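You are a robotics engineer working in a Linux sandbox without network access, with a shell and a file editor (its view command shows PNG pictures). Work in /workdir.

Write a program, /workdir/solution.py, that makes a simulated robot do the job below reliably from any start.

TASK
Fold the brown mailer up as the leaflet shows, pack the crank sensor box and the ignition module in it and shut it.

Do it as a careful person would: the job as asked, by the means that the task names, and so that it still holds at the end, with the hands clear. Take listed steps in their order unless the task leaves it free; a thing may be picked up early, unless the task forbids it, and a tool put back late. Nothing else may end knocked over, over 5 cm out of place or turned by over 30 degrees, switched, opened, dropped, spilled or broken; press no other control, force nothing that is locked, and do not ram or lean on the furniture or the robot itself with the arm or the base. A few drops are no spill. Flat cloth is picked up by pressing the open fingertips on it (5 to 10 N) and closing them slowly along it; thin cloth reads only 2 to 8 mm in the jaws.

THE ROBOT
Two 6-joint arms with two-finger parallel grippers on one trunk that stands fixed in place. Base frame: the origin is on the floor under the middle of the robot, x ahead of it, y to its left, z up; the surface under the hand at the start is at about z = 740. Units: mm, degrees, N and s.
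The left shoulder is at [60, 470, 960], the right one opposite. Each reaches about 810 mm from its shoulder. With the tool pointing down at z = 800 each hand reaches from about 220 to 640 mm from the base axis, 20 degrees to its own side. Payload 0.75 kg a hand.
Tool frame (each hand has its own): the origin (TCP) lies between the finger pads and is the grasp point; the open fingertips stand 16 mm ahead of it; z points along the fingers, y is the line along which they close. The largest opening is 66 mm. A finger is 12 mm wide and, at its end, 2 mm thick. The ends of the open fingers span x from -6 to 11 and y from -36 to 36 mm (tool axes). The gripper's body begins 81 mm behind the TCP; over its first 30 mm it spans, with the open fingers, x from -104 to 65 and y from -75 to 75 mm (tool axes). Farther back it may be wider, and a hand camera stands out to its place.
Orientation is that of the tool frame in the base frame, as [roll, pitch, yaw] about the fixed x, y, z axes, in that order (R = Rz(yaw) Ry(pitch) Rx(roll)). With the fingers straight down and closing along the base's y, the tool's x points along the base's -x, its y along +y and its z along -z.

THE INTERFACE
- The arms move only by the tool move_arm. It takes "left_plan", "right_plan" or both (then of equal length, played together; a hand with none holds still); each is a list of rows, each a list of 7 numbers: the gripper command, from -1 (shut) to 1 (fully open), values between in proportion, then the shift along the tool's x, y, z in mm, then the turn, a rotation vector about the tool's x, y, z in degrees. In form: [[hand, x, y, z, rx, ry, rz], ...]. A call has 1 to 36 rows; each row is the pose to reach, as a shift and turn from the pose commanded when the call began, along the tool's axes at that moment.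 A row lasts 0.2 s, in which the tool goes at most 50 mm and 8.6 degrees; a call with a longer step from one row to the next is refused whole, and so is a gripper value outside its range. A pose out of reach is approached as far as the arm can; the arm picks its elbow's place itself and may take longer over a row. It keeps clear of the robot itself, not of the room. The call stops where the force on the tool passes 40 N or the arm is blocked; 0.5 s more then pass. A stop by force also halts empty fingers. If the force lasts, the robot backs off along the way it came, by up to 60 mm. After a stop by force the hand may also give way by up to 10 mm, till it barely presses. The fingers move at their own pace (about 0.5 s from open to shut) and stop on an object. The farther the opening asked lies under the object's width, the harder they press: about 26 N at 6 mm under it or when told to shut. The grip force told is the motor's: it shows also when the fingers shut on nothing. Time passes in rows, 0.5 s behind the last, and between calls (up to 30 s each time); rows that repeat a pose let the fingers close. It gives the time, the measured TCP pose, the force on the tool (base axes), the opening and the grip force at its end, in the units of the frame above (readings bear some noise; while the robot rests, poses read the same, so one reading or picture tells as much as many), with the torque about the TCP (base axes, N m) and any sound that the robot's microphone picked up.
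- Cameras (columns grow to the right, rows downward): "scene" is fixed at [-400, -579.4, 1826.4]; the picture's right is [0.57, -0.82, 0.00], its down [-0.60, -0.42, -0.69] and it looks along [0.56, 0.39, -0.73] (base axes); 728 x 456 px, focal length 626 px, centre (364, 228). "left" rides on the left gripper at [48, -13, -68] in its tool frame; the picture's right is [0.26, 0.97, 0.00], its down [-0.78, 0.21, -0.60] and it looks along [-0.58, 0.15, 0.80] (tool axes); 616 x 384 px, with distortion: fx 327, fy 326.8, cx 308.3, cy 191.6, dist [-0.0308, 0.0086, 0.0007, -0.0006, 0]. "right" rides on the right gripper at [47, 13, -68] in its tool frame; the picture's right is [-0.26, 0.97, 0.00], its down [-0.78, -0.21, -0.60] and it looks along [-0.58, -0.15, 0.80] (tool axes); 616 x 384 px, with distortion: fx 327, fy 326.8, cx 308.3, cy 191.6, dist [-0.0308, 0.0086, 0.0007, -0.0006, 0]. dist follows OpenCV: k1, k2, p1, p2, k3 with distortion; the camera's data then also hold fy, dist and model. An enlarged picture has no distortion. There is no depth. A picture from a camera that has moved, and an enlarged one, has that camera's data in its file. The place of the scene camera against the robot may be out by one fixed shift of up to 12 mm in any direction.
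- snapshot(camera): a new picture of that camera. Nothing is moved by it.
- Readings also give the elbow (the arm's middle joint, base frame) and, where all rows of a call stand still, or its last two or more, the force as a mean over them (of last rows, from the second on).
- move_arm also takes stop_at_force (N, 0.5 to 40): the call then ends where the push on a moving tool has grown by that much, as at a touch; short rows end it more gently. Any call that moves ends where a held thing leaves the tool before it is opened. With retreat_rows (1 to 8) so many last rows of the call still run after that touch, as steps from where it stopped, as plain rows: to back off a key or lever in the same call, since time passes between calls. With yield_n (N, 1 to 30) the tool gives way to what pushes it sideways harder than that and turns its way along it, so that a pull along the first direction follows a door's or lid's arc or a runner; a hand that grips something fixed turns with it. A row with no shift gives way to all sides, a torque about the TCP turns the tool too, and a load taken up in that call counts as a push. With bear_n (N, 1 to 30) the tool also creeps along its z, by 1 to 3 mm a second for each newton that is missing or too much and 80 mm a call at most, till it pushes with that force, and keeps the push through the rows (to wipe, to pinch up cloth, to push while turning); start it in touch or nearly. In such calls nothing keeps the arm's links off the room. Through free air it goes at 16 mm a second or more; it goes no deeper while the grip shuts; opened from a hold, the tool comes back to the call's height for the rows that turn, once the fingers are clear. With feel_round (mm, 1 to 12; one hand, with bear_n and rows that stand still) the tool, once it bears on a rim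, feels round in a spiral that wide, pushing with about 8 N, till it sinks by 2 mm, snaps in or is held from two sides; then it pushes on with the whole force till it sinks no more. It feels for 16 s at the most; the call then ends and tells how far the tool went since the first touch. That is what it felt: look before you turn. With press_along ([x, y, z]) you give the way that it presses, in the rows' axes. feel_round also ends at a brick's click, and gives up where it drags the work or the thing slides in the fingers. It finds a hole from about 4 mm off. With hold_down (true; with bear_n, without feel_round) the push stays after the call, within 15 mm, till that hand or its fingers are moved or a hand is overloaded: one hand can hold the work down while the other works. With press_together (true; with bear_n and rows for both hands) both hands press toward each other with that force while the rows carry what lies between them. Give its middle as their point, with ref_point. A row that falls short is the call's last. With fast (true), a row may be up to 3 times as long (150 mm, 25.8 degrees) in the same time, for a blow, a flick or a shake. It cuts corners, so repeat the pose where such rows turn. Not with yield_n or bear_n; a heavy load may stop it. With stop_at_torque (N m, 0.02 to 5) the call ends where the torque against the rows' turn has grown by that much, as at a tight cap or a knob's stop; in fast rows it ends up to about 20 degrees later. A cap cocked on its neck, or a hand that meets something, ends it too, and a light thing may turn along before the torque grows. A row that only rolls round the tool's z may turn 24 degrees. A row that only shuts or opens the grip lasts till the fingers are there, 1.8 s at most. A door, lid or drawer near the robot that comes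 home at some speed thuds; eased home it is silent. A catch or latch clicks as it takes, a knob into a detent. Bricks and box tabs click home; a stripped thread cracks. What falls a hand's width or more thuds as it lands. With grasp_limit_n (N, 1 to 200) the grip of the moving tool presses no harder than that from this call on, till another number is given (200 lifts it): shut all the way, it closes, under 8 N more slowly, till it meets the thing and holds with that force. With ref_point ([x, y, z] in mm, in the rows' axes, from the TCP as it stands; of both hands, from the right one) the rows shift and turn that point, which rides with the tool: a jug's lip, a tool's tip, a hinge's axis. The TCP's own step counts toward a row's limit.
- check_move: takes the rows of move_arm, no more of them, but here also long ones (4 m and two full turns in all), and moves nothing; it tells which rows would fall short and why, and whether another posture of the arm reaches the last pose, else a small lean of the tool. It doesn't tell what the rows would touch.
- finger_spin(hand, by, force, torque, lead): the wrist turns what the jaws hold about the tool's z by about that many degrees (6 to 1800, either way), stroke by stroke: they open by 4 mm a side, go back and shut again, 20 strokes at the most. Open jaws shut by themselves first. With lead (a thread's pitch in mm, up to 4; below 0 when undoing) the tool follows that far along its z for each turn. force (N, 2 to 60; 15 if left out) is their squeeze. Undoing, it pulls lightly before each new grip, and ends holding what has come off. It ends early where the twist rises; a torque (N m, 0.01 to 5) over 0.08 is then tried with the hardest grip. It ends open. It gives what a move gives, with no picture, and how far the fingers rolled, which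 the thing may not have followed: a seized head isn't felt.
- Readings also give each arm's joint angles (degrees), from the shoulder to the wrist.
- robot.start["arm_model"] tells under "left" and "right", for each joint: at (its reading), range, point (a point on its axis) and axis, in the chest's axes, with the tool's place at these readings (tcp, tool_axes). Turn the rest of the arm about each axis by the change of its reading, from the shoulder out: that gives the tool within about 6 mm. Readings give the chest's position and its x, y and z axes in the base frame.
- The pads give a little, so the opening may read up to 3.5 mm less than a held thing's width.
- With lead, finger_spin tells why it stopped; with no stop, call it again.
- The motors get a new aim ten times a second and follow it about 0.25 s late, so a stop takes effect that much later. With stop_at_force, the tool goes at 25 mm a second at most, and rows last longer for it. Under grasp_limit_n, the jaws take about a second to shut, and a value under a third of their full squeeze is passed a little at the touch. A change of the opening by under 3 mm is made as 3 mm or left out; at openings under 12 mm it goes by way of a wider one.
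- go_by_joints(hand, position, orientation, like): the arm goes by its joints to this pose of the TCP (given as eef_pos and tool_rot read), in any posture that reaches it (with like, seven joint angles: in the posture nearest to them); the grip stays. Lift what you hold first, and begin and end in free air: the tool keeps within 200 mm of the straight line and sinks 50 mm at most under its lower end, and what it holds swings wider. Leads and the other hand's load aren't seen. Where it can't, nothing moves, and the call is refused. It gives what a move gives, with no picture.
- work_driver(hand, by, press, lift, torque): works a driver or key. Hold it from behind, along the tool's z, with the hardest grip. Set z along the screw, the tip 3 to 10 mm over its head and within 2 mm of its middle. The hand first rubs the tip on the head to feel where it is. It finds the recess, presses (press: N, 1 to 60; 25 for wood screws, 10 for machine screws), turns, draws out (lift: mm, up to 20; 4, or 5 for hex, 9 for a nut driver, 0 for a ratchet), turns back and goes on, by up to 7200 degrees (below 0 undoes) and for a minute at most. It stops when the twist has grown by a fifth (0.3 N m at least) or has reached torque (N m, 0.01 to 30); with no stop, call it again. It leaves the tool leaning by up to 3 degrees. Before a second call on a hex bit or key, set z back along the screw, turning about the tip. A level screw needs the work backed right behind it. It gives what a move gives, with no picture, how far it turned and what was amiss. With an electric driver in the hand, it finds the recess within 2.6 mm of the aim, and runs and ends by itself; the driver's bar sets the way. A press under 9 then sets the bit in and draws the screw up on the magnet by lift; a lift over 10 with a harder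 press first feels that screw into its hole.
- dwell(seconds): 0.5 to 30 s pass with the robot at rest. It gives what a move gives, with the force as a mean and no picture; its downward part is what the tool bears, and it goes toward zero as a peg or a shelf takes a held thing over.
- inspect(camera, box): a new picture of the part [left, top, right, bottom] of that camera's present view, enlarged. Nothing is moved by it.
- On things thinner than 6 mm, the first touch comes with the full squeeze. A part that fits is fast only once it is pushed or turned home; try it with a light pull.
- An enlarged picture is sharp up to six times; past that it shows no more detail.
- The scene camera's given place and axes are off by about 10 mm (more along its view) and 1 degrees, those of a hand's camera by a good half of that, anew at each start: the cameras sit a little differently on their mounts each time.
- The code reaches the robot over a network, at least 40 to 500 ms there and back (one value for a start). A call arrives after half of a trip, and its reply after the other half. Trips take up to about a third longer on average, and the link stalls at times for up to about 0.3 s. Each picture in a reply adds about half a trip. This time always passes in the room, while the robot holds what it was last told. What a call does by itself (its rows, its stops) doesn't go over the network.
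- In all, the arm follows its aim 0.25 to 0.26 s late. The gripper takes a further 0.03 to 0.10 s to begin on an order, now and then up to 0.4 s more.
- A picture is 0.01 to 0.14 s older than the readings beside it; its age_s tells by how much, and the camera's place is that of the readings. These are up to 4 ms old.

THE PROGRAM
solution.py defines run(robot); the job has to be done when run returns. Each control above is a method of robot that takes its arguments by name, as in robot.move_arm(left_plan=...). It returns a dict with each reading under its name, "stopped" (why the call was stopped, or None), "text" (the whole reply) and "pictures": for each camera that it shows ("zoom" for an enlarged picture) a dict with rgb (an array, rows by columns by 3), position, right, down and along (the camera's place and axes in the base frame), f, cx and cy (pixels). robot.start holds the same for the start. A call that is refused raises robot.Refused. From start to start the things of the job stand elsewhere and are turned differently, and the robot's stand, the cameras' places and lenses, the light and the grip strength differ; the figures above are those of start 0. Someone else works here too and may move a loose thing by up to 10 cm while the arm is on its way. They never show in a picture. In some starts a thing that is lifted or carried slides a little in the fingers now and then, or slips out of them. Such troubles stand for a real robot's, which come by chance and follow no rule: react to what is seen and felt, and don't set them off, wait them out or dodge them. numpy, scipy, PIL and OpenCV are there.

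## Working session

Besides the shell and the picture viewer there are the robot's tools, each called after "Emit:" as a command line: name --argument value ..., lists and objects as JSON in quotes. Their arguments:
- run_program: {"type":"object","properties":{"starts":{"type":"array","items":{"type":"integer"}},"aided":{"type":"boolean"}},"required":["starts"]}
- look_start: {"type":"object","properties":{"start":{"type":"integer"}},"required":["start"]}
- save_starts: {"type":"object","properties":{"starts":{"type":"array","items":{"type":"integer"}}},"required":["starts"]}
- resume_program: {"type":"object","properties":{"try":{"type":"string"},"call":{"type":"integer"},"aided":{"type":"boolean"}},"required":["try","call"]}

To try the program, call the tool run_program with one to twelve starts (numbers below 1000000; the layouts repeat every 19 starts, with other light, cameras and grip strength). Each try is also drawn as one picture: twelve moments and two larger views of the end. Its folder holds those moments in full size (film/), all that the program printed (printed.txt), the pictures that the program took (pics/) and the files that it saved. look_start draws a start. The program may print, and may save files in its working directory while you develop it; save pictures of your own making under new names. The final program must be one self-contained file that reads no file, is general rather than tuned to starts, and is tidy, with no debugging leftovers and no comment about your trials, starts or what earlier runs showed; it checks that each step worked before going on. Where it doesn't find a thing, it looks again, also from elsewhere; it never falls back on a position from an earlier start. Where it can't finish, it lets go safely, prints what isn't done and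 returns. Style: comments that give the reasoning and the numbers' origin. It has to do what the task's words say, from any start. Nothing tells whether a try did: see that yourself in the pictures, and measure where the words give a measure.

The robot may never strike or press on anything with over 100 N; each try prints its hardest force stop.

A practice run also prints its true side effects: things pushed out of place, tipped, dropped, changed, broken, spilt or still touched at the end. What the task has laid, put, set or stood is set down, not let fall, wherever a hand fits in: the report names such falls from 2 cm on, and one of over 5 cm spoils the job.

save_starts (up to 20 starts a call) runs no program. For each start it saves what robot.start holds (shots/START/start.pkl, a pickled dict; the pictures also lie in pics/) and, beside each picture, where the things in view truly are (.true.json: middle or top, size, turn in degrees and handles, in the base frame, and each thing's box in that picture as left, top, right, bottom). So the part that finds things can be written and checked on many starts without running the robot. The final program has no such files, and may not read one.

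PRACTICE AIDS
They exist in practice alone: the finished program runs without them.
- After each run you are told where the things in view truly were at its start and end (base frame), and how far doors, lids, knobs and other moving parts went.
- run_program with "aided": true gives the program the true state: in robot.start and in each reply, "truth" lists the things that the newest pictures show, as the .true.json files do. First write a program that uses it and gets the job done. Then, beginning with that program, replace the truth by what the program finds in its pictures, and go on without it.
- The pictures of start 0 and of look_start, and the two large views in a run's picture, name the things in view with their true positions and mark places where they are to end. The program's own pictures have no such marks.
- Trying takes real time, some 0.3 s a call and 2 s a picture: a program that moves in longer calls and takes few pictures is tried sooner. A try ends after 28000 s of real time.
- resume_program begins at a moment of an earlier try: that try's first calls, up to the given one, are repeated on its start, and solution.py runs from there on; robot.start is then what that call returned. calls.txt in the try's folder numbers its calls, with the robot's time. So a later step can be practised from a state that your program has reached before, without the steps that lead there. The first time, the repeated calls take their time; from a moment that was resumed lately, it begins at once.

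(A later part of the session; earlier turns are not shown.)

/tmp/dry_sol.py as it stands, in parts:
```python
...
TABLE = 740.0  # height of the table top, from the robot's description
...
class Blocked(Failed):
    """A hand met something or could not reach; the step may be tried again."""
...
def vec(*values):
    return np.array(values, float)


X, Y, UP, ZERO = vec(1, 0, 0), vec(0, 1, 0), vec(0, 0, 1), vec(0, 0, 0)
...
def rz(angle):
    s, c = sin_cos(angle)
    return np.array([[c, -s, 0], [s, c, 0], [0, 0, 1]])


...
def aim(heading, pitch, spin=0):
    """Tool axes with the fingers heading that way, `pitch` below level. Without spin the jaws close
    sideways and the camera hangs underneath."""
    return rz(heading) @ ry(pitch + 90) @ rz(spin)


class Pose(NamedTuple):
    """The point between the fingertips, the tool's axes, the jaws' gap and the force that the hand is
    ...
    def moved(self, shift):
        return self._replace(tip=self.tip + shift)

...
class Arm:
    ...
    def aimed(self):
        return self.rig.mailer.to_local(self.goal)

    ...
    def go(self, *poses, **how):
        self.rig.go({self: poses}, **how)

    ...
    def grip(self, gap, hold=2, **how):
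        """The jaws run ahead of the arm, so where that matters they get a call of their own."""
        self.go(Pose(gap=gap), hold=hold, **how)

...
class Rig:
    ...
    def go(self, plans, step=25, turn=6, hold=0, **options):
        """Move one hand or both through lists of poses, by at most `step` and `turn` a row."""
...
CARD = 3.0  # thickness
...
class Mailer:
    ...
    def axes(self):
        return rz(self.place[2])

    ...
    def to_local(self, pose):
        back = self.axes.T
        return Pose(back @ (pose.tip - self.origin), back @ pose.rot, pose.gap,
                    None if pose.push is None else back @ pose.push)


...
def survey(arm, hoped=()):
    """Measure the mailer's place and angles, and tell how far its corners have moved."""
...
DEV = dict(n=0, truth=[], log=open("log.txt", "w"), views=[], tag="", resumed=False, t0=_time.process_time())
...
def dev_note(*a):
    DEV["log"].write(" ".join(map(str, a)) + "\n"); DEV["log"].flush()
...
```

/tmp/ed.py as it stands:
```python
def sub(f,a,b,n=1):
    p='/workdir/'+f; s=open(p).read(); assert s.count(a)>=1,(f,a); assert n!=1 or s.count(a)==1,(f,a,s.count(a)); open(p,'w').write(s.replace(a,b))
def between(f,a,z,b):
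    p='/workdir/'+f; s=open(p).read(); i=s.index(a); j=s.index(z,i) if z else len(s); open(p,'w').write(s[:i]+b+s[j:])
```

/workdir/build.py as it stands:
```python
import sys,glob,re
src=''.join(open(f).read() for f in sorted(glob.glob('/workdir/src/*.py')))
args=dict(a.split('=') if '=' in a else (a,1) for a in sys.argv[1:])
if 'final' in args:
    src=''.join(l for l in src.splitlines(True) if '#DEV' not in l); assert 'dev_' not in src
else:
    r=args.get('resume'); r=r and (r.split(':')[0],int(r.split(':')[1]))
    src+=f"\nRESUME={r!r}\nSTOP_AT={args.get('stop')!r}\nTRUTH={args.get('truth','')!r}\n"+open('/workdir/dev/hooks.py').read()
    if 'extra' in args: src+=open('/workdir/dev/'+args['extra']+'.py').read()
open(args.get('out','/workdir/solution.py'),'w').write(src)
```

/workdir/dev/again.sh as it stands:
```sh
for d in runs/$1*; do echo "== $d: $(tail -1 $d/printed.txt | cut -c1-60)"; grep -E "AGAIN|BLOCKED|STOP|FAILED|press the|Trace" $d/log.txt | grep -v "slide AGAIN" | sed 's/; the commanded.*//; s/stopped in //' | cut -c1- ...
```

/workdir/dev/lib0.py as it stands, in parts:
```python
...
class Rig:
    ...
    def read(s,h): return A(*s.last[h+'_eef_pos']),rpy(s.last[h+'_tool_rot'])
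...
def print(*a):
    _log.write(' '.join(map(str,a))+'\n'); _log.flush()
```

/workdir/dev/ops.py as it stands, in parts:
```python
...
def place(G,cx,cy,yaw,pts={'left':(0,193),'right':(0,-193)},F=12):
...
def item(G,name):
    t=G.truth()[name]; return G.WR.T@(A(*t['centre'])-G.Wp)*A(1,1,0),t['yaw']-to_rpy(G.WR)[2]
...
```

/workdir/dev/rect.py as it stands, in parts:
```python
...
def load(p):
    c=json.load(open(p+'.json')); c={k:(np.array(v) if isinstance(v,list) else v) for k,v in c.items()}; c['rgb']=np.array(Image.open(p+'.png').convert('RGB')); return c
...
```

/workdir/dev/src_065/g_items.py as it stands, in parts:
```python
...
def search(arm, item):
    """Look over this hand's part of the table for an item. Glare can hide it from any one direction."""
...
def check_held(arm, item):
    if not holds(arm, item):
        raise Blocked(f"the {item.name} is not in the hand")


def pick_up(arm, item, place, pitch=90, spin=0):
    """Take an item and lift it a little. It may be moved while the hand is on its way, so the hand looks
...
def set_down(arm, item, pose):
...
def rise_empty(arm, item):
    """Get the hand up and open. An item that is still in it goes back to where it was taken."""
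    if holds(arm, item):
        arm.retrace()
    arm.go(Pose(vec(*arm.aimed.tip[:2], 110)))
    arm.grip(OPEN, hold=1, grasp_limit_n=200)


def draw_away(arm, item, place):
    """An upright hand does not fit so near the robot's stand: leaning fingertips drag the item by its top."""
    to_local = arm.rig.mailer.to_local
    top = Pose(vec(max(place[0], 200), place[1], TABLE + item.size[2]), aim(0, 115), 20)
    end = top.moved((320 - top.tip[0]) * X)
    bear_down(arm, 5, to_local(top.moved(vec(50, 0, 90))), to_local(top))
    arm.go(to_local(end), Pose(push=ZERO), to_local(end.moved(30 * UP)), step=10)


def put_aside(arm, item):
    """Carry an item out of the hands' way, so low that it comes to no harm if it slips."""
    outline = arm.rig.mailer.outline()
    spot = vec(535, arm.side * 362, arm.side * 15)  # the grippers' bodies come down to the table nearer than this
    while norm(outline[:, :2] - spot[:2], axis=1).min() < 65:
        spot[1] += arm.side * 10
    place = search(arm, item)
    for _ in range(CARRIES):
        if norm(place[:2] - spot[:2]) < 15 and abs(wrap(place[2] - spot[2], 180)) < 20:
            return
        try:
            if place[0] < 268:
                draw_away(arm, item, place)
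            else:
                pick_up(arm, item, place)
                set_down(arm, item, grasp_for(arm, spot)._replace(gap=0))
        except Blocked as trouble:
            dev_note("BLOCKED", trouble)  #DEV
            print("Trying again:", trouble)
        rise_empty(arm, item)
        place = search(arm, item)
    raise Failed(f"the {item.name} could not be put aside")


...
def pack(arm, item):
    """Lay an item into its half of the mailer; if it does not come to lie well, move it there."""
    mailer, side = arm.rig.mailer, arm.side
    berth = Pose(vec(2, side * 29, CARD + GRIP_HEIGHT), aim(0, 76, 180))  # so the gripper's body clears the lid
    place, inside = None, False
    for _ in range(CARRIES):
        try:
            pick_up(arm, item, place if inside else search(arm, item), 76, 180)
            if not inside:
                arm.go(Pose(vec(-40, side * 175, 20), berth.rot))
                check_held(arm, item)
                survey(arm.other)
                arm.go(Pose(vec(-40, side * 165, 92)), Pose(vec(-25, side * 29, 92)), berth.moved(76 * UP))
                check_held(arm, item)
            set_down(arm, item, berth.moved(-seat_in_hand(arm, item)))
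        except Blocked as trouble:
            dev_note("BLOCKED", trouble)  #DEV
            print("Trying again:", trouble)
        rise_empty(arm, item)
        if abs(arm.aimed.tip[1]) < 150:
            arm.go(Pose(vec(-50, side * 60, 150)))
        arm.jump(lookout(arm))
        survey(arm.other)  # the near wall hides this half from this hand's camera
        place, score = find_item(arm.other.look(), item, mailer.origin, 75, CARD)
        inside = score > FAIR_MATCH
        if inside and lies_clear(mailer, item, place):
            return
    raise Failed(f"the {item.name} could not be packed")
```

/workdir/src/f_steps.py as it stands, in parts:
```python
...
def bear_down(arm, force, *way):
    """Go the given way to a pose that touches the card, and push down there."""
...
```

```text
truly, parts that move: brown mailer right outer wall turns from 90 (shut) to 0 (open) degrees: -0 at the start, -0.1 to 90.7 on the way, 89.6 at the end; brown mailer right wall top turns from 90 (shut) to 0 (open) degrees: 0 at the start, -0.2 to 96.8 on the way, 88.9 at the end; brown mailer right back ear turns from 90 (shut) to 0 (open) degrees: 0 at the start, -32.3 to 147.9 on the way, 89.5 at the end; brown mailer right inner wall turns from 90 (shut) to 0 (open) degrees: 0 at the start, 0 to 111.1 on the way, 90.5 at the end; brown mailer right front ear turns from 90 (shut) to 0 (open) degrees: -0 at the start, -27.4 to 158.1 on the way, 89.5 at the end; brown mailer back wall turns from 90 (shut) to 0 (open) degrees: -0 at the start, -0 to 149.7 on the way, 91 at the end; brown mailer right lid wing turns from 90 (shut) to 0 (open) degrees: 0 at the start, -19 to 156.1 on the way, 91.2 at the end; brown mailer front wall turns from 90 (shut) to 0 (open) degrees: 0 at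 the start, 0 to 148.3 on the way, 89.3 at the end
Trying again: the ignition module is not in the hand
Trying again: the ignition module is not in the hand
The mailer is folded, packed and shut.

start 72: the program ran to its end; ended at 1056 s after 594 calls; force stops 0; side effects: none; picture: runs/065_start72/film.png
truly, at the start (base frame, mm): brown mailer middle [306.0, -51.0, 741.0], turned -96.0 degrees; crank sensor box middle [461.0, -374.0, 749.0], turned -118.0 degrees; brown mailer inside top [310.0, -51.0, 743.0], turned -96.0 degrees; ignition module middle [339.0, 277.0, 748.0], turned -137.0 degrees; brown mailer left outer wall middle [319.0, 73.0, 741.0], turned to -0.0 degrees (shut 90.0, open 0.0); brown mailer left wall top middle [323.0, 108.0, 741.0], turned to 0.0 degrees (shut 90.0, open 0.0); brown mailer left back ear middle [402.0, 53.0, 741.0], turned to 0.0 degrees (shut 90.0, open 0.0); brown mailer left inner wall middle [327.0, 142.0, 741.0], turned to 0.0 degrees (shut 90.0, open 0.0); brown mailer right back ear middle [377.0, -173.0, 741.0], turned to 0.0 degrees (shut 90.0, open 0.0); brown mailer right wall top middle [288.0, -210.0, 741.0], turned to 0.0 degrees (shut 90.0, open 0.0); brown mailer right inner wall middle [284.0, -244.0, 741.0], turned to 0.0 degrees (shut 90.0, open 0.0); brown mailer right outer wall middle [292.0, -175.0, 741.0], turned to -0.0 degrees (shut 90.0, open 0.0); brown mailer left front ear middle [235.0, 71.0, 741.0], turned to -0.0 degrees (shut 90.0, open 0.0); brown mailer right lid wing middle [463.0, -174.0, 741.0], turned to 0.0 degrees (shut 90.0, open 0.0); brown mailer back wall middle [391.0, -60.0, 741.0], turned to -0.0 degrees (shut 90.0, open 0.0); brown mailer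 left lid wing middle [486.0, 35.0, 741.0], turned to 0.0 degrees (shut 90.0, open 0.0)
truly, at the end (base frame, mm): brown mailer middle [409.0, 0.0, 741.0], turned -94.0 degrees; crank sensor box middle [413.0, -28.0, 752.0], turned 177.0 degrees; brown mailer inside top [413.0, 0.0, 743.0], turned -94.0 degrees; ignition module middle [417.0, 32.0, 751.0], turned 176.0 degrees; brown mailer right wall top middle [404.0, -90.0, 805.0], turned to 88.8 degrees (shut 90.0, open 0.0); brown mailer left wall top middle [415.0, 90.0, 805.0], turned to 88.6 degrees (shut 90.0, open 0.0); brown mailer right outer wall middle [404.0, -93.0, 773.0], turned to 89.6 degrees (shut 90.0, open 0.0); brown mailer left outer wall middle [415.0, 94.0, 773.0], turned to 89.6 degrees (shut 90.0, open 0.0); brown mailer right inner wall middle [404.0, -86.0, 774.0], turned to 90.6 degrees (shut 90.0, open 0.0); brown mailer right lid wing middle [406.0, -81.0, 779.0], turned to 90.8 degrees (shut 90.0, open 0.0); brown mailer right back ear middle [433.0, -92.0, 771.0], turned to 89.5 degrees (shut 90.0, open 0.0); brown mailer left inner wall middle [415.0, 86.0, 774.0], turned to 90.7 degrees (shut 90.0, open 0.0); brown mailer left lid wing middle [416.0, 81.0, 779.0], turned to 91.5 degrees (shut 90.0, open 0.0); brown mailer lid middle [410.0, 0.0, 802.0], turned to 91.5 degrees (shut 90.0, open 0.0); brown mailer tuck flap middle [358.0, 3.0, 772.0], turned to 88.1 degrees (shut 90.0, open 0.0); brown mailer front wall middle [355.0, 4.0, 773.0], turned to 89.4 degrees (shut 90.0, open 0.0)
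truly, parts that move: brown mailer left outer wall turns from 90 (shut) to 0 (open) degrees: -0 at the start, -0.6 to 90.4 on the way, 89.6 at the end; brown mailer left wall top turns from 90 (shut) to 0 (open) degrees: 0 at the start, -0.2 to 99.1 on the way, 88.6 at the end; brown mailer left back ear turns from 90 (shut) to 0 (open) degrees: 0 at the start, -29 to 154.7 on the way, 89.5 at the end; brown mailer left inner wall turns from 90 (shut) to 0 (open) degrees: 0 at the start, 0 to 110.5 on the way, 90.7 at the end; brown mailer right back ear turns from 90 (shut) to 0 (open) degrees: 0 at the start, -29 to 158.9 on the way, 89.5 at the end; brown mailer right wall top turns from 90 (shut) to 0 (open) degrees: 0 at the start, -0.4 to 95.8 on the way, 88.8 at the end; brown mailer right inner wall turns from 90 (shut) to 0 (open) degrees: 0 at the start, 0 to 110.9 on the way, 90.6 at the end; brown mailer right outer wall turns from 90 (shut) to 0 (open) degrees: -0 at the start, -0.2 to 90.5 on the way, 89.6 at the end
The mailer is folded, packed and shut.
```

```bash
cd /workdir; sh dev/again.sh 065 | cut -c1-150 | grep -v "folded, packed"; grep -h -B3 -A2 "not in the hand" runs/065_start65/log.txt runs/065_start73/log.txt runs/065_start58/log.txt | cut -c1-130
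```

```text
BLOCKED the ignition module has gone
   STOP 461 row 10 (left hand): the held thing left the tool
   STOP 462 row 1 (left hand): the held thing left the tool
BLOCKED the ignition module is not in the hand
   STOP 67 row 12 (left hand): the held thing left the tool
BLOCKED the ignition module is not in the hand
   STOP 84 row 9 (left hand): the held thing left the tool
BLOCKED the ignition module is not in the hand
   STOP 101 row 2 (left hand): the held thing left the tool
   STOP 66 row 6 (left hand): the held thing left the tool
BLOCKED the ignition module is not in the hand
curl the left side AGAIN (432, 715s)
  [59] ignit [365.5 476.5 345. ] 0.77 err [ 1.7 -3.2 -0.8] z748
  [63] ignit [367.  475.5 345. ] 0.74 err [ 3.2 -4.2 -0.8] z748
   STOP 67 stopped in row 12 (left hand): the held thing left the tool; the commanded pose is now the measured one
BLOCKED the ignition module is not in the hand
  [72] ignit [445. 424.   0.] 0.76 err [ 0.4 -4.4 -0.8] z748
  [75] ignit [446. 425.   0.] 0.77 err [ 1.4 -3.4 -0.8] z748
  [80] ignit [447. 425.   0.] 0.74 err [ 2.4 -3.4 -0.8] z748
   STOP 84 stopped in row 9 (left hand): the held thing left the tool; the commanded pose is now the measured one
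BLOCKED the ignition module is not in the hand
  [89] ignit [495.  388.5   9. ] 0.66 err [-0.5 -2.7 -1.8] z748
  [92] ignit [496.5 387.5   9. ] 0.74 err [ 1.  -3.7 -1.8] z748
--
  [59] ignit [373.  172.5 303. ] 0.75 err [ 0.  -4.5 -0.3] z748
  [62] ignit [374.5 171.  304. ] 0.66 err [ 1.5 -6.   0.7] z748
   STOP 66 stopped in row 6 (left hand): the held thing left the tool; the commanded pose is now the measured one
BLOCKED the ignition module is not in the hand
  [71] ignit [403.5 480.    0. ] 0.38 err [  5.2 274.3  45.7] z748
  [73] ignit [399. 200. 315.] 0.80 err [ 0.7 -5.7  0.7] z748
--
  [457] ignit [536.5 363.   15. ] 0.78 err [ 3.6 -3.7 -0.7] z748
   STOP 461 stopped in row 10 (left hand): the held thing left the tool; the commanded pose is now the measured one
   STOP 462 stopped in row 1 (left hand): the held thing left the tool; the commanded pose is now the measured one
BLOCKED the ignition module is not in the hand
  [468] q0.29  err [ 1.8  0.2 -0.7]  LWT=86(80) LIW=94(99) RWT=86(80) RIW=94(99)
  [469] ignit [429.2  48.7 180. ] 0.34 err [  54.3 -132.9  179.3] z748
```

View /workdir/runs/065_start65/film.png

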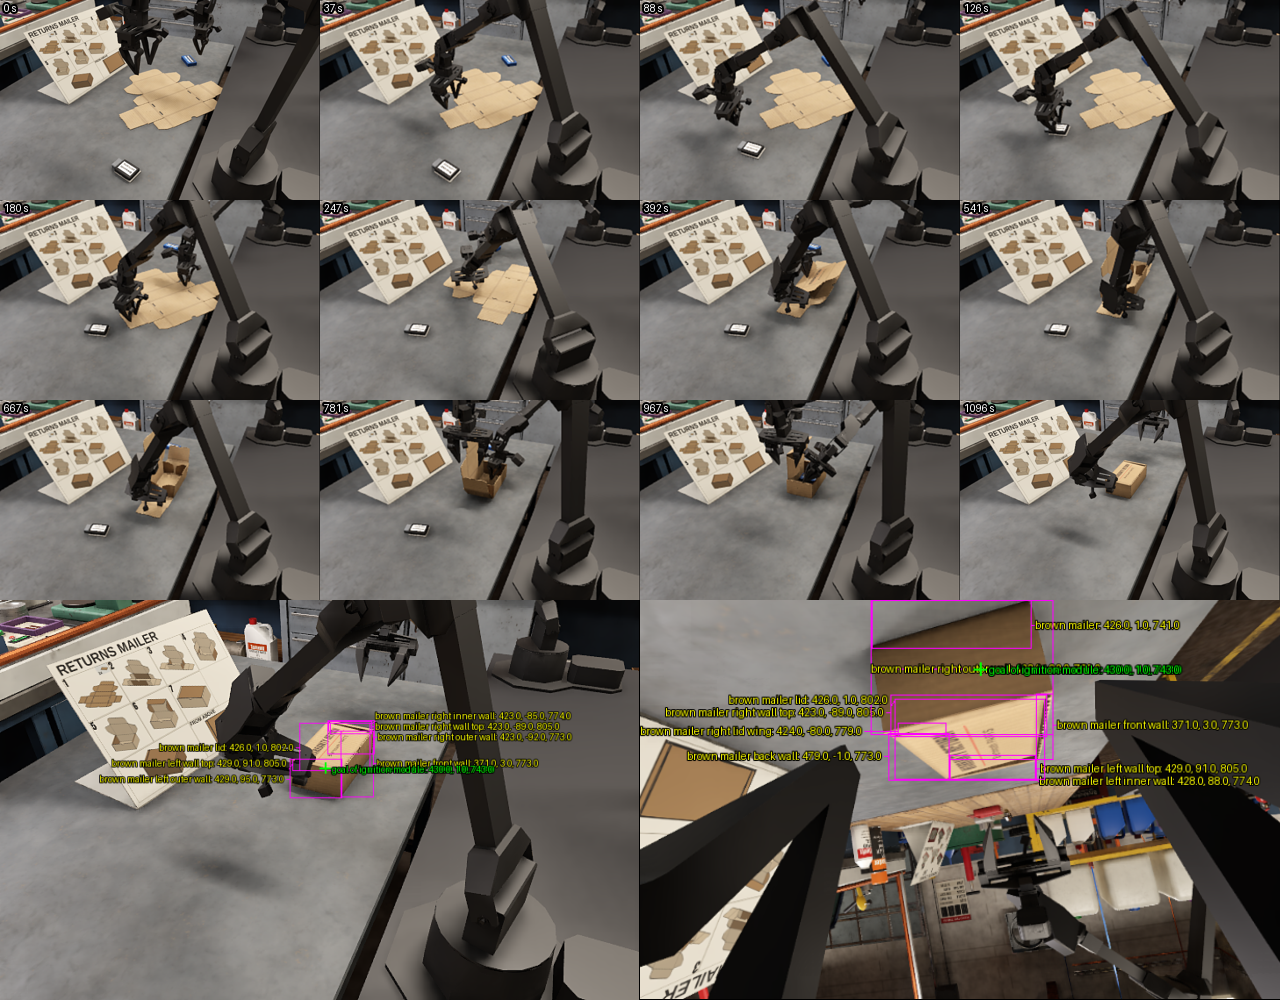

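```bash
cd /workdir && cat > dev/slip_stats.py <<'E'
import sys,pickle,glob,re,numpy as np
rows=[]
for d in sorted(sum((glob.glob(f'/workdir/runs/{a}') for a in sys.argv[1:]),[])):
    try: M=pickle.load(open(d+'/moves.pkl','rb'))
    except Exception: continue
    s=''
    for name,h,k in (('ignition module','left',1),('crank sensor box','right',-1)):
        full=max(m[3][h+'_gripper_force'] for m in M)
        s+=f' || full{full:.0f}'
        for st in ('park','pack'):
            R=[m for m in M if m[1]==f'{st} {name}']
            H=[m for m in R if m[4][k][0][2]==0 and m[3][h+'_gripper_width']>40]
            if not H: continue
            slips=sum('held thing' in (m[3]['stopped'] or '') for m in R)
            dz=[];tl=[]
            for m in H:
                for t in m[3].get('truth',[]):
                    if t['name']==name: dz.append(t['centre'][2]-m[4][k][1][0][2]); tl.append(t['tilt'] or 0)
            g=np.median([m[3][h+'_gripper_force'] for m in H])
            s+=f" |g{g:.0f} dz{(min(dz)-dz[0]) if dz else 0:.0f} t{max(tl or [0]):.0f}{' SLIP'*slips}"
    print(f'{d[14:].replace("_start",":"):7s}',s)
E
python3 dev/slip_stats.py '057*' '062*' '065*'
```

```text
057:0    || full26 |g15 dz-1 t1 |g14 dz-1 t1 || full26 |g12 dz-1 t1 |g12 dz-0 t0
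057:1    || full30 |g15 dz-1 t2 |g14 dz-0 t1 || full30 |g10 dz-0 t0 |g10 dz-0 t0
057:11   || full34 |g16 dz-4 t4 |g16 dz-1 t1 || full33 |g10 dz0 t1 |g10 dz-1 t1
057:15   || full26 |g15 dz-1 t0 |g14 dz0 t2 || full26 |g12 dz-1 t0 |g12 dz-0 t1
057:16   || full33 |g16 dz0 t1 |g16 dz-2 t1 || full33 |g10 dz-1 t1 |g10 dz-0 t1
057:17   || full30 |g15 dz-1 t1 |g14 dz-1 t1 || full31 |g10 dz-1 t1 |g10 dz-0 t1
057:18   || full32 |g16 dz-2 t0 SLIP |g16 dz-0 t1 || full32 |g10 dz-7 t3 |g10 dz0 t0
057:2    || full26 |g16 dz-0 t1 || full33 |g10 dz-0 t1
057:3    || full28 |g14 dz-1 t0 |g16 dz-2 t1 || full28 |g11 dz-0 t1 |g11 dz-1 t1
057:4    || full25 |g14 dz-1 t0 SLIP |g15 dz0 t1 || full25 |g12 dz-0 t1 |g12 dz-5 t1
057:6    || full23 |g13 dz-1 t1 |g13 dz-1 t1 || full22 |g11 dz-0 t1 |g11 dz-1 t1
057:8    || full33 |g16 dz-1 t1 |g16 dz-4 t1 || full34 |g10 dz0 t1 |g10 dz-1 t1
062:2    || full33 |g15 dz-0 t1 SLIP |g14 dz-1 t1 || full33 |g10 dz0 t1 |g10 dz-1 t1
062:26   || full33 |g15 dz-1 t0 |g16 dz-0 t1 || full33 |g10 dz0 t0 |g10 dz-1 t1
062:29   || full33 |g16 dz-1 t1 |g16 dz-2 t1 || full34 |g10 dz-0 t1 |g10 dz-2 t1
062:33   || full31 |g15 dz-2 t0 |g15 dz-0 t1 || full31 |g10 dz-1 t0 |g11 dz-0 t0
062:41   || full28 |g14 dz-1 t0 |g16 dz-2 t1 || full29 |g10 dz0 t1 |g10 dz-1 t1
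062:42   || full26 |g15 dz-1 t1 |g14 dz-0 t0 || full26 |g12 dz-1 t1 |g12 dz-1 t0
062:44   || full30 |g14 dz-0 t1 |g14 dz-1 t1 || full29 |g11 dz-0 t1 |g10 dz-1 t1
062:46   || full25 |g14 dz-1 t0 SLIP |g14 dz-3 t1 || full25 |g11 dz-0 t1 |g12 dz-1 t1
062:49   || full26 |g16 dz-1 t1 SLIP || full33 |g10 dz0 t1
062:53   || full34 |g16 dz-1 t1 |g16 dz-1 t0 || full33 |g10 dz0 t1 |g10 dz-2 t1
062:55   || full33 |g16 dz-1 t1 |g16 dz-1 t1 || full33 |g10 dz-1 t0 |g10 dz0 t1
062:56   || full25 |g14 dz-1 t0 |g14 dz-1 t1 || full24 |g10 dz-0 t0 |g10 dz-1 t1
065:57   || full33 |g16 dz-1 t1 |g16 dz-1 t0 || full33 |g10 dz-0 t0 |g10 dz0 t1
065:58   || full28 |g14 dz0 t2 |g15 dz-0 t0 SLIP SLIP || full28 |g10 dz-0 t1 |g10 dz0 t1
065:60   || full28 |g16 dz-5 t4 |g16 dz-1 t1 || full28 |g11 dz-0 t1 |g11 dz-1 t1
065:62   || full33 |g16 dz-1 t0 |g16 dz-3 t1 || full33 |g10 dz-0 t1 |g10 dz-0 t1
065:63   || full25 |g14 dz-1 t0 |g15 dz-1 t1 || full26 |g12 dz-0 t1 |g12 dz-1 t1
065:65   || full33 |g16 dz-11 t0 SLIP SLIP SLIP |g16 dz-7 t5 || full33 |g10 dz-3 t1 |g10 dz-1 t1
065:66   || full23 |g14 dz-1 t1 |g14 dz-2 t0 || full24 |g11 dz-0 t1 |g10 dz-1 t1
065:68   || full22 |g13 dz-1 t0 |g13 dz0 t1 || full22 |g11 dz0 t0 |g10 dz-1 t1
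065:69   || full33 |g16 dz-1 t0 |g16 dz0 t1 || full33 |g10 dz0 t0 |g10 dz-1 t1
065:70   || full30 |g15 dz-0 t0 |g15 dz-1 t1 || full30 |g11 dz-0 t0 |g10 dz-1 t0
065:72   || full26 |g15 dz-0 t1 |g15 dz-1 t0 || full26 |g12 dz-6 t1 |g12 dz0 t1
065:73   || full33 |g16 dz-1 t1 SLIP |g16 dz-3 t1 || full33 |g10 dz-1 t1 |g10 dz-0 t1
```

```bash
cd /workdir && grep -n "^pack\|^fold the tuck" runs/065_start72/log.txt; cat > dev/x_drop.py <<'E'

_seat = seat_in_hand
def seat_in_hand(arm, item):
    if not DEV.get(item.name):
        DEV[item.name] = True
        arm.go(Pose(vec(-8, arm.side * 50, 85), rz(14) @ arm.aimed.rot))
        arm.grip(60)
        raise Blocked("test drop")
    return _seat(arm, item)
E
n=$(grep "^pack ign" runs/065_start72/log.txt | sed 's/.*(\([0-9]*\),.*/\1/'); echo $n; python3 build.py resume=065_start72:$n stop=fold_flaps extra=x_drop
```

```text
61:pack ignition module (436, 779s)
70:pack crank sensor box (467, 818s)
79:fold the tuck flap (496, 856s)
436
```

Emit:
resume_program --try "065_start72" --call 436 --aided true

```text
start 72: the program ran to its end; ended at 863 s after 75 calls; force stops 4, the hardest at 51 N; side effects: pk module was dropped, not set down; ignition module was let fall 5 cm into its place; picture: runs/066_start72/film.png
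truly, at the start (base frame, mm): brown mailer middle [306.0, -51.0, 741.0], turned -96.0 degrees; crank sensor box middle [461.0, -374.0, 749.0], turned -118.0 degrees; brown mailer inside top [310.0, -51.0, 743.0], turned -96.0 degrees; ignition module middle [339.0, 277.0, 748.0], turned -137.0 degrees; brown mailer left outer wall middle [319.0, 73.0, 741.0], turned to -0.0 degrees (shut 90.0, open 0.0); brown mailer left wall top middle [323.0, 108.0, 741.0], turned to 0.0 degrees (shut 90.0, open 0.0); brown mailer left back ear middle [402.0, 53.0, 741.0], turned to 0.0 degrees (shut 90.0, open 0.0); brown mailer left inner wall middle [327.0, 142.0, 741.0], turned to 0.0 degrees (shut 90.0, open 0.0); brown mailer right back ear middle [377.0, -173.0, 741.0], turned to 0.0 degrees (shut 90.0, open 0.0); brown mailer right wall top middle [288.0, -210.0, 741.0], turned to 0.0 degrees (shut 90.0, open 0.0); brown mailer right inner wall middle [284.0, -244.0, 741.0], turned to 0.0 degrees (shut 90.0, open 0.0); brown mailer right outer wall middle [292.0, -175.0, 741.0], turned to -0.0 degrees (shut 90.0, open 0.0); brown mailer left front ear middle [235.0, 71.0, 741.0], turned to -0.0 degrees (shut 90.0, open 0.0); brown mailer right lid wing middle [463.0, -174.0, 741.0], turned to 0.0 degrees (shut 90.0, open 0.0); brown mailer back wall middle [391.0, -60.0, 741.0], turned to -0.0 degrees (shut 90.0, open 0.0); brown mailer left lid wing middle [486.0, 35.0, 741.0], turned to 0.0 degrees (shut 90.0, open 0.0)
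truly, at the end (base frame, mm): brown mailer middle [433.0, -28.0, 741.0], turned -96.0 degrees; crank sensor box middle [535.0, -364.0, 749.0], turned 165.0 degrees; brown mailer inside top [437.0, -28.0, 743.0], turned -96.0 degrees; ignition module middle [438.0, 28.0, 751.0], turned 176.0 degrees; brown mailer right lid wing middle [477.0, -138.0, 857.0], turned to -0.0 degrees (shut 90.0, open 0.0); brown mailer left lid wing middle [499.0, 71.0, 857.0], turned to -0.7 degrees (shut 90.0, open 0.0); brown mailer right wall top middle [424.0, -118.0, 805.0], turned to 79.8 degrees (shut 90.0, open 0.0); brown mailer left wall top middle [442.0, 62.0, 804.0], turned to 93.6 degrees (shut 90.0, open 0.0); brown mailer tuck flap middle [489.0, -34.0, 937.0], turned to 0.1 degrees (shut 90.0, open 0.0); brown mailer right outer wall middle [423.0, -121.0, 773.0], turned to 89.6 degrees (shut 90.0, open 0.0); brown mailer right inner wall middle [424.0, -114.0, 775.0], turned to 99.4 degrees (shut 90.0, open 0.0); brown mailer right front ear middle [393.0, -115.0, 772.0], turned to 89.5 degrees (shut 90.0, open 0.0); brown mailer right back ear middle [454.0, -121.0, 772.0], turned to 89.5 degrees (shut 90.0, open 0.0); brown mailer left outer wall middle [442.0, 65.0, 773.0], turned to 89.6 degrees (shut 90.0, open 0.0); brown mailer left front ear middle [411.0, 65.0, 772.0], turned to 89.5 degrees (shut 90.0, open 0.0); brown mailer left inner wall middle [441.0, 58.0, 773.0], turned to 85.7 degrees (shut 90.0, open 0.0)
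truly, parts that move: brown mailer left outer wall turns from 90 (shut) to 0 (open) degrees: -0 at the start, -0.6 to 90.5 on the way, 89.6 at the end; brown mailer left wall top turns from 90 (shut) to 0 (open) degrees: 0 at the start, -0.2 to 99.1 on the way, 93.6 at the end; brown mailer left back ear turns from 90 (shut) to 0 (open) degrees: 0 at the start, -29 to 154.7 on the way, 89.5 at the end; brown mailer left inner wall turns from 90 (shut) to 0 (open) degrees: 0 at the start, 0 to 110.5 on the way, 85.7 at the end; brown mailer right back ear turns from 90 (shut) to 0 (open) degrees: 0 at the start, -29 to 158.9 on the way, 89.5 at the end; brown mailer right wall top turns from 90 (shut) to 0 (open) degrees: 0 at the start, -0.4 to 95.8 on the way, 79.8 at the end; brown mailer right inner wall turns from 90 (shut) to 0 (open) degrees: 0 at the start, 0 to 110.9 on the way, 99.4 at the end; brown mailer right outer wall turns from 90 (shut) to 0 (open) degrees: -0 at the start, -0.2 to 90.5 on the way, 89.6 at the end
Trying again: test drop
Trying again: stopped in row 2 (left hand): the force on the tool passed its limit at 44 N (the readings are from after the stop); the commanded pose is now the measured one
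Trying again: stopped in row 2 (left hand): the force on the tool passed its limit at 51 N (the readings are from after the stop); the commanded pose is now the measured one
Trying again: stopped in row 2 (left hand): the force on the tool passed its limit at 49 N (the readings are from after the stop); the commanded pose is now the measured one
Trying again: stopped in row 2 (left hand): the force on the tool passed its limit at 46 N (the readings are from after the stop); the commanded pose is now the measured one
Stopped: the ignition module could not be packed. Not done: pack the goods, fold the tuck flap and the wings, shut the lid
```

```bash
cd /workdir && python3 - <<'E'
exec(open('dev/ed.py').read())
between('src/g_items.py','def draw_away(','def put_aside(','''def drag_item(arm, top, shift):
    """Where the jaws do not fit round an item, the fingertips drag it by its top."""
    bear_down(arm, 5, top.moved(-120 * top.rot[:, 2]), top)
    arm.go(top.moved(shift), Pose(push=ZERO), top.moved(shift + 30 * UP), step=10)


def draw_off_stand(arm, item, place):
    """Only a leaning hand fits so near the robot's stand."""
    mailer = arm.rig.mailer
    top = Pose(vec(max(place[0], 200), place[1], TABLE + item.size[2]), aim(0, 115), 20)
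    drag_item(arm, mailer.to_local(top), mailer.axes.T @ X * (320 - top.tip[0]))


def draw_to_berth(arm, item, place, berth):
    mailer = arm.rig.mailer
    middle = mailer.axes.T @ (vec(*place[:2], TABLE) - mailer.origin)
    top = vec(*np.clip(middle[:2], (-20, -48), (6, 48)), CARD + item.size[2])  # the fingers keep off the walls
    drag_item(arm, Pose(top, berth.rot, 0), (berth.tip - middle) * vec(1, 1, 0))


''')
sub('src/g_items.py','draw_away(arm','draw_off_stand(arm')
between('src/g_items.py','''            pick_up(arm, item, place if inside''','''        except Blocked as trouble:
            dev_note("BLOCKED", trouble)  #DEV
            print("Trying again:", trouble)
        rise_empty(arm, item)
        if abs''','''            if inside:
                draw_to_berth(arm, item, place, berth)
            else:
                pick_up(arm, item, search(arm, item), 76, 180)
                arm.go(Pose(vec(-40, side * 175, 20), berth.rot))
                check_held(arm, item)
                survey(arm.other)
                arm.go(Pose(vec(-40, side * 165, 92)), Pose(vec(-25, side * 29, 92)), berth.moved(76 * UP))
                check_held(arm, item)
                set_down(arm, item, berth.moved(-seat_in_hand(arm, item)))
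''')
E
python3 build.py resume=065_start72:436 stop=fold_flaps extra=x_drop
```

```text
(no output)
```

Emit:
resume_program --try "065_start72" --call 436 --aided true

```text
start 72: the program ran to its end; ended at 926 s after 116 calls; force stops 0; side effects: pk sensor was dropped, not set down; pk module was dropped, not set down; crank sensor box was let fall 7 cm into its place; ignition module was let fall 5 cm into its place; picture: runs/067_start72/film.png
truly, at the start (base frame, mm): brown mailer middle [306.0, -51.0, 741.0], turned -96.0 degrees; crank sensor box middle [461.0, -374.0, 749.0], turned -118.0 degrees; brown mailer inside top [310.0, -51.0, 743.0], turned -96.0 degrees; ignition module middle [339.0, 277.0, 748.0], turned -137.0 degrees; brown mailer left outer wall middle [319.0, 73.0, 741.0], turned to -0.0 degrees (shut 90.0, open 0.0); brown mailer left wall top middle [323.0, 108.0, 741.0], turned to 0.0 degrees (shut 90.0, open 0.0); brown mailer left back ear middle [402.0, 53.0, 741.0], turned to 0.0 degrees (shut 90.0, open 0.0); brown mailer left inner wall middle [327.0, 142.0, 741.0], turned to 0.0 degrees (shut 90.0, open 0.0); brown mailer right back ear middle [377.0, -173.0, 741.0], turned to 0.0 degrees (shut 90.0, open 0.0); brown mailer right wall top middle [288.0, -210.0, 741.0], turned to 0.0 degrees (shut 90.0, open 0.0); brown mailer right inner wall middle [284.0, -244.0, 741.0], turned to 0.0 degrees (shut 90.0, open 0.0); brown mailer right outer wall middle [292.0, -175.0, 741.0], turned to -0.0 degrees (shut 90.0, open 0.0); brown mailer left front ear middle [235.0, 71.0, 741.0], turned to -0.0 degrees (shut 90.0, open 0.0); brown mailer right lid wing middle [463.0, -174.0, 741.0], turned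 to 0.0 degrees (shut 90.0, open 0.0); brown mailer back wall middle [391.0, -60.0, 741.0], turned to -0.0 degrees (shut 90.0, open 0.0); brown mailer left lid wing middle [486.0, 35.0, 741.0], turned to 0.0 degrees (shut 90.0, open 0.0)
truly, at the end (base frame, mm): brown mailer middle [434.0, 31.0, 741.0], turned -89.0 degrees; crank sensor box middle [428.0, -3.0, 752.0], turned 180.0 degrees; brown mailer inside top [438.0, 31.0, 743.0], turned -89.0 degrees; ignition module middle [443.0, 64.0, 751.0], turned -171.0 degrees; brown mailer left lid wing middle [489.0, 137.0, 857.0], turned to -0.7 degrees (shut 90.0, open 0.0); brown mailer right lid wing middle [491.0, -73.0, 857.0], turned to -0.0 degrees (shut 90.0, open 0.0); brown mailer left wall top middle [433.0, 121.0, 805.0], turned to 81.1 degrees (shut 90.0, open 0.0); brown mailer right wall top middle [435.0, -59.0, 805.0], turned to 79.8 degrees (shut 90.0, open 0.0); brown mailer tuck flap middle [491.0, 32.0, 937.0], turned to 0.1 degrees (shut 90.0, open 0.0); brown mailer left outer wall middle [433.0, 125.0, 773.0], turned to 89.6 degrees (shut 90.0, open 0.0); brown mailer left inner wall middle [433.0, 117.0, 775.0], turned to 98.2 degrees (shut 90.0, open 0.0); brown mailer left front ear middle [403.0, 121.0, 772.0], turned to 89.5 degrees (shut 90.0, open 0.0); brown mailer left back ear middle [463.0, 122.0, 772.0], turned to 89.5 degrees (shut 90.0, open 0.0); brown mailer right outer wall middle [435.0, -62.0, 773.0], turned to 89.6 degrees (shut 90.0, open 0.0); brown mailer right front ear middle [405.0, -59.0, 772.0], turned to 89.5 degrees (shut 90.0, open 0.0); brown mailer right inner wall middle [435.0, -55.0, 775.0], turned to 99.4 degrees (shut 90.0, open 0.0)
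truly, parts that move: brown mailer left outer wall turns from 90 (shut) to 0 (open) degrees: -0 at the start, -0 to 89.6 on the way, 89.6 at the end; brown mailer left wall top turns from 90 (shut) to 0 (open) degrees: 0 at the start, 0 to 81.1 on the way, 81.1 at the end; brown mailer left back ear turns from 90 (shut) to 0 (open) degrees: 0 at the start, 0 to 89.5 on the way, 89.5 at the end; brown mailer left inner wall turns from 90 (shut) to 0 (open) degrees: 0 at the start, 0 to 98.3 on the way, 98.2 at the end; brown mailer right back ear turns from 90 (shut) to 0 (open) degrees: 0 at the start, 0 to 89.5 on the way, 89.5 at the end; brown mailer right wall top turns from 90 (shut) to 0 (open) degrees: 0 at the start, 0 to 79.8 on the way, 79.8 at the end; brown mailer right inner wall turns from 90 (shut) to 0 (open) degrees: 0 at the start, 0 to 99.4 on the way, 99.4 at the end; brown mailer right outer wall turns from 90 (shut) to 0 (open) degrees: -0 at the start, -0 to 89.6 on the way, 89.6 at the end
Trying again: test drop
Trying again: test drop
Stopped: the crank sensor box could not be packed. Not done: pack the goods, fold the tuck flap and the wings, shut the lid
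```

```bash
cd /workdir && cat runs/067_start72/log.txt | sed 's/LWT=.*//' | cut -c1-140
```

```text
pack ignition module (436, 779s)
  [438] ignit [531.5 362.5 196. ] 0.57 err [-2.1 -1.7  1. ] z748
  [440] ignit [531.5 363.5 195. ] 0.70 err [-2.1 -0.7 -0. ] z748
  [443] ignit [533. 361. 196.] 0.71 err [-0.6 -3.2  1. ] z748
  [448] ignit [533. 361. 195.] 0.76 err [-0.6 -3.2 -0. ] z748
  [454] q0.25  err [ 1.9  1.  -0.6]  
BLOCKED test drop
  [463] q0.26    
  [464] ignit [409.3  52.7 185. ] 0.65 err [-2.5  0.6 -1. ] z751
   lies -47.0 38.0 25.0 82.0
  [477] q0.26    
  [478] ignit [418.5  31.1 186. ] 0.64 err [-2.3  1.  -1. ] z751
   lies -37.0 48.0 3.0 62.0
pack crank sensor box (478, 831s)
  [480] crank [ 537.5 -363.5  165. ] 0.64 err [ 1.5  1.3 -0. ] z749
  [483] crank [ 539. -362.  165.] 0.83 err [ 3.   2.8 -0. ] z749
  [485] crank [ 540. -363.  165.] 0.68 err [ 4.   1.8 -0. ] z749
  [491] q0.31 moved [ 0.3 -1.   1.3] err [ 1.6 -0.   1.1]  
BLOCKED test drop
  [500] q0.31    
  [501] crank [402.9 -39.5  -2. ] 0.62 err [  0.   -3.6 180. ] z752
   lies -53.0 38.0 -62.0 -13.0
  [511] q0.31 moved [6.1 7.4 0.2]   
  [512] crank [410.  -32.1   0. ] 0.61 err [   1.1   -3.2 -178. ] z752
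   lies -52.0 38.0 -62.0 -13.0
  [523] q0.30 moved [6.  8.2 0.6]   
  [524] crank [417. -24.   0.] 0.62 err [   1.1   -4.1 -179. ] z752
   lies -51.0 39.0 -62.0 -13.0
  [537] q0.30 moved [6.2 8.5 0.4]   
  [538] crank [423.1 -15.5   0. ] 0.62 err [   0.3   -3.6 -179. ] z752
   lies -52.0 38.0 -62.0 -13.0
  [551] q0.30 moved [6.  8.  0.5]   
  [552] crank [429.6  -7.5   0. ] 0.61 err [  0.8  -3.7 180. ] z752
   lies -52.0 39.0 -62.0 -13.0
FAILED the crank sensor box could not be packed
END calls 552 t 925.4 cpu 7 FW=89 BW=89 LFE=90 LBE=90 LOW=90 
```

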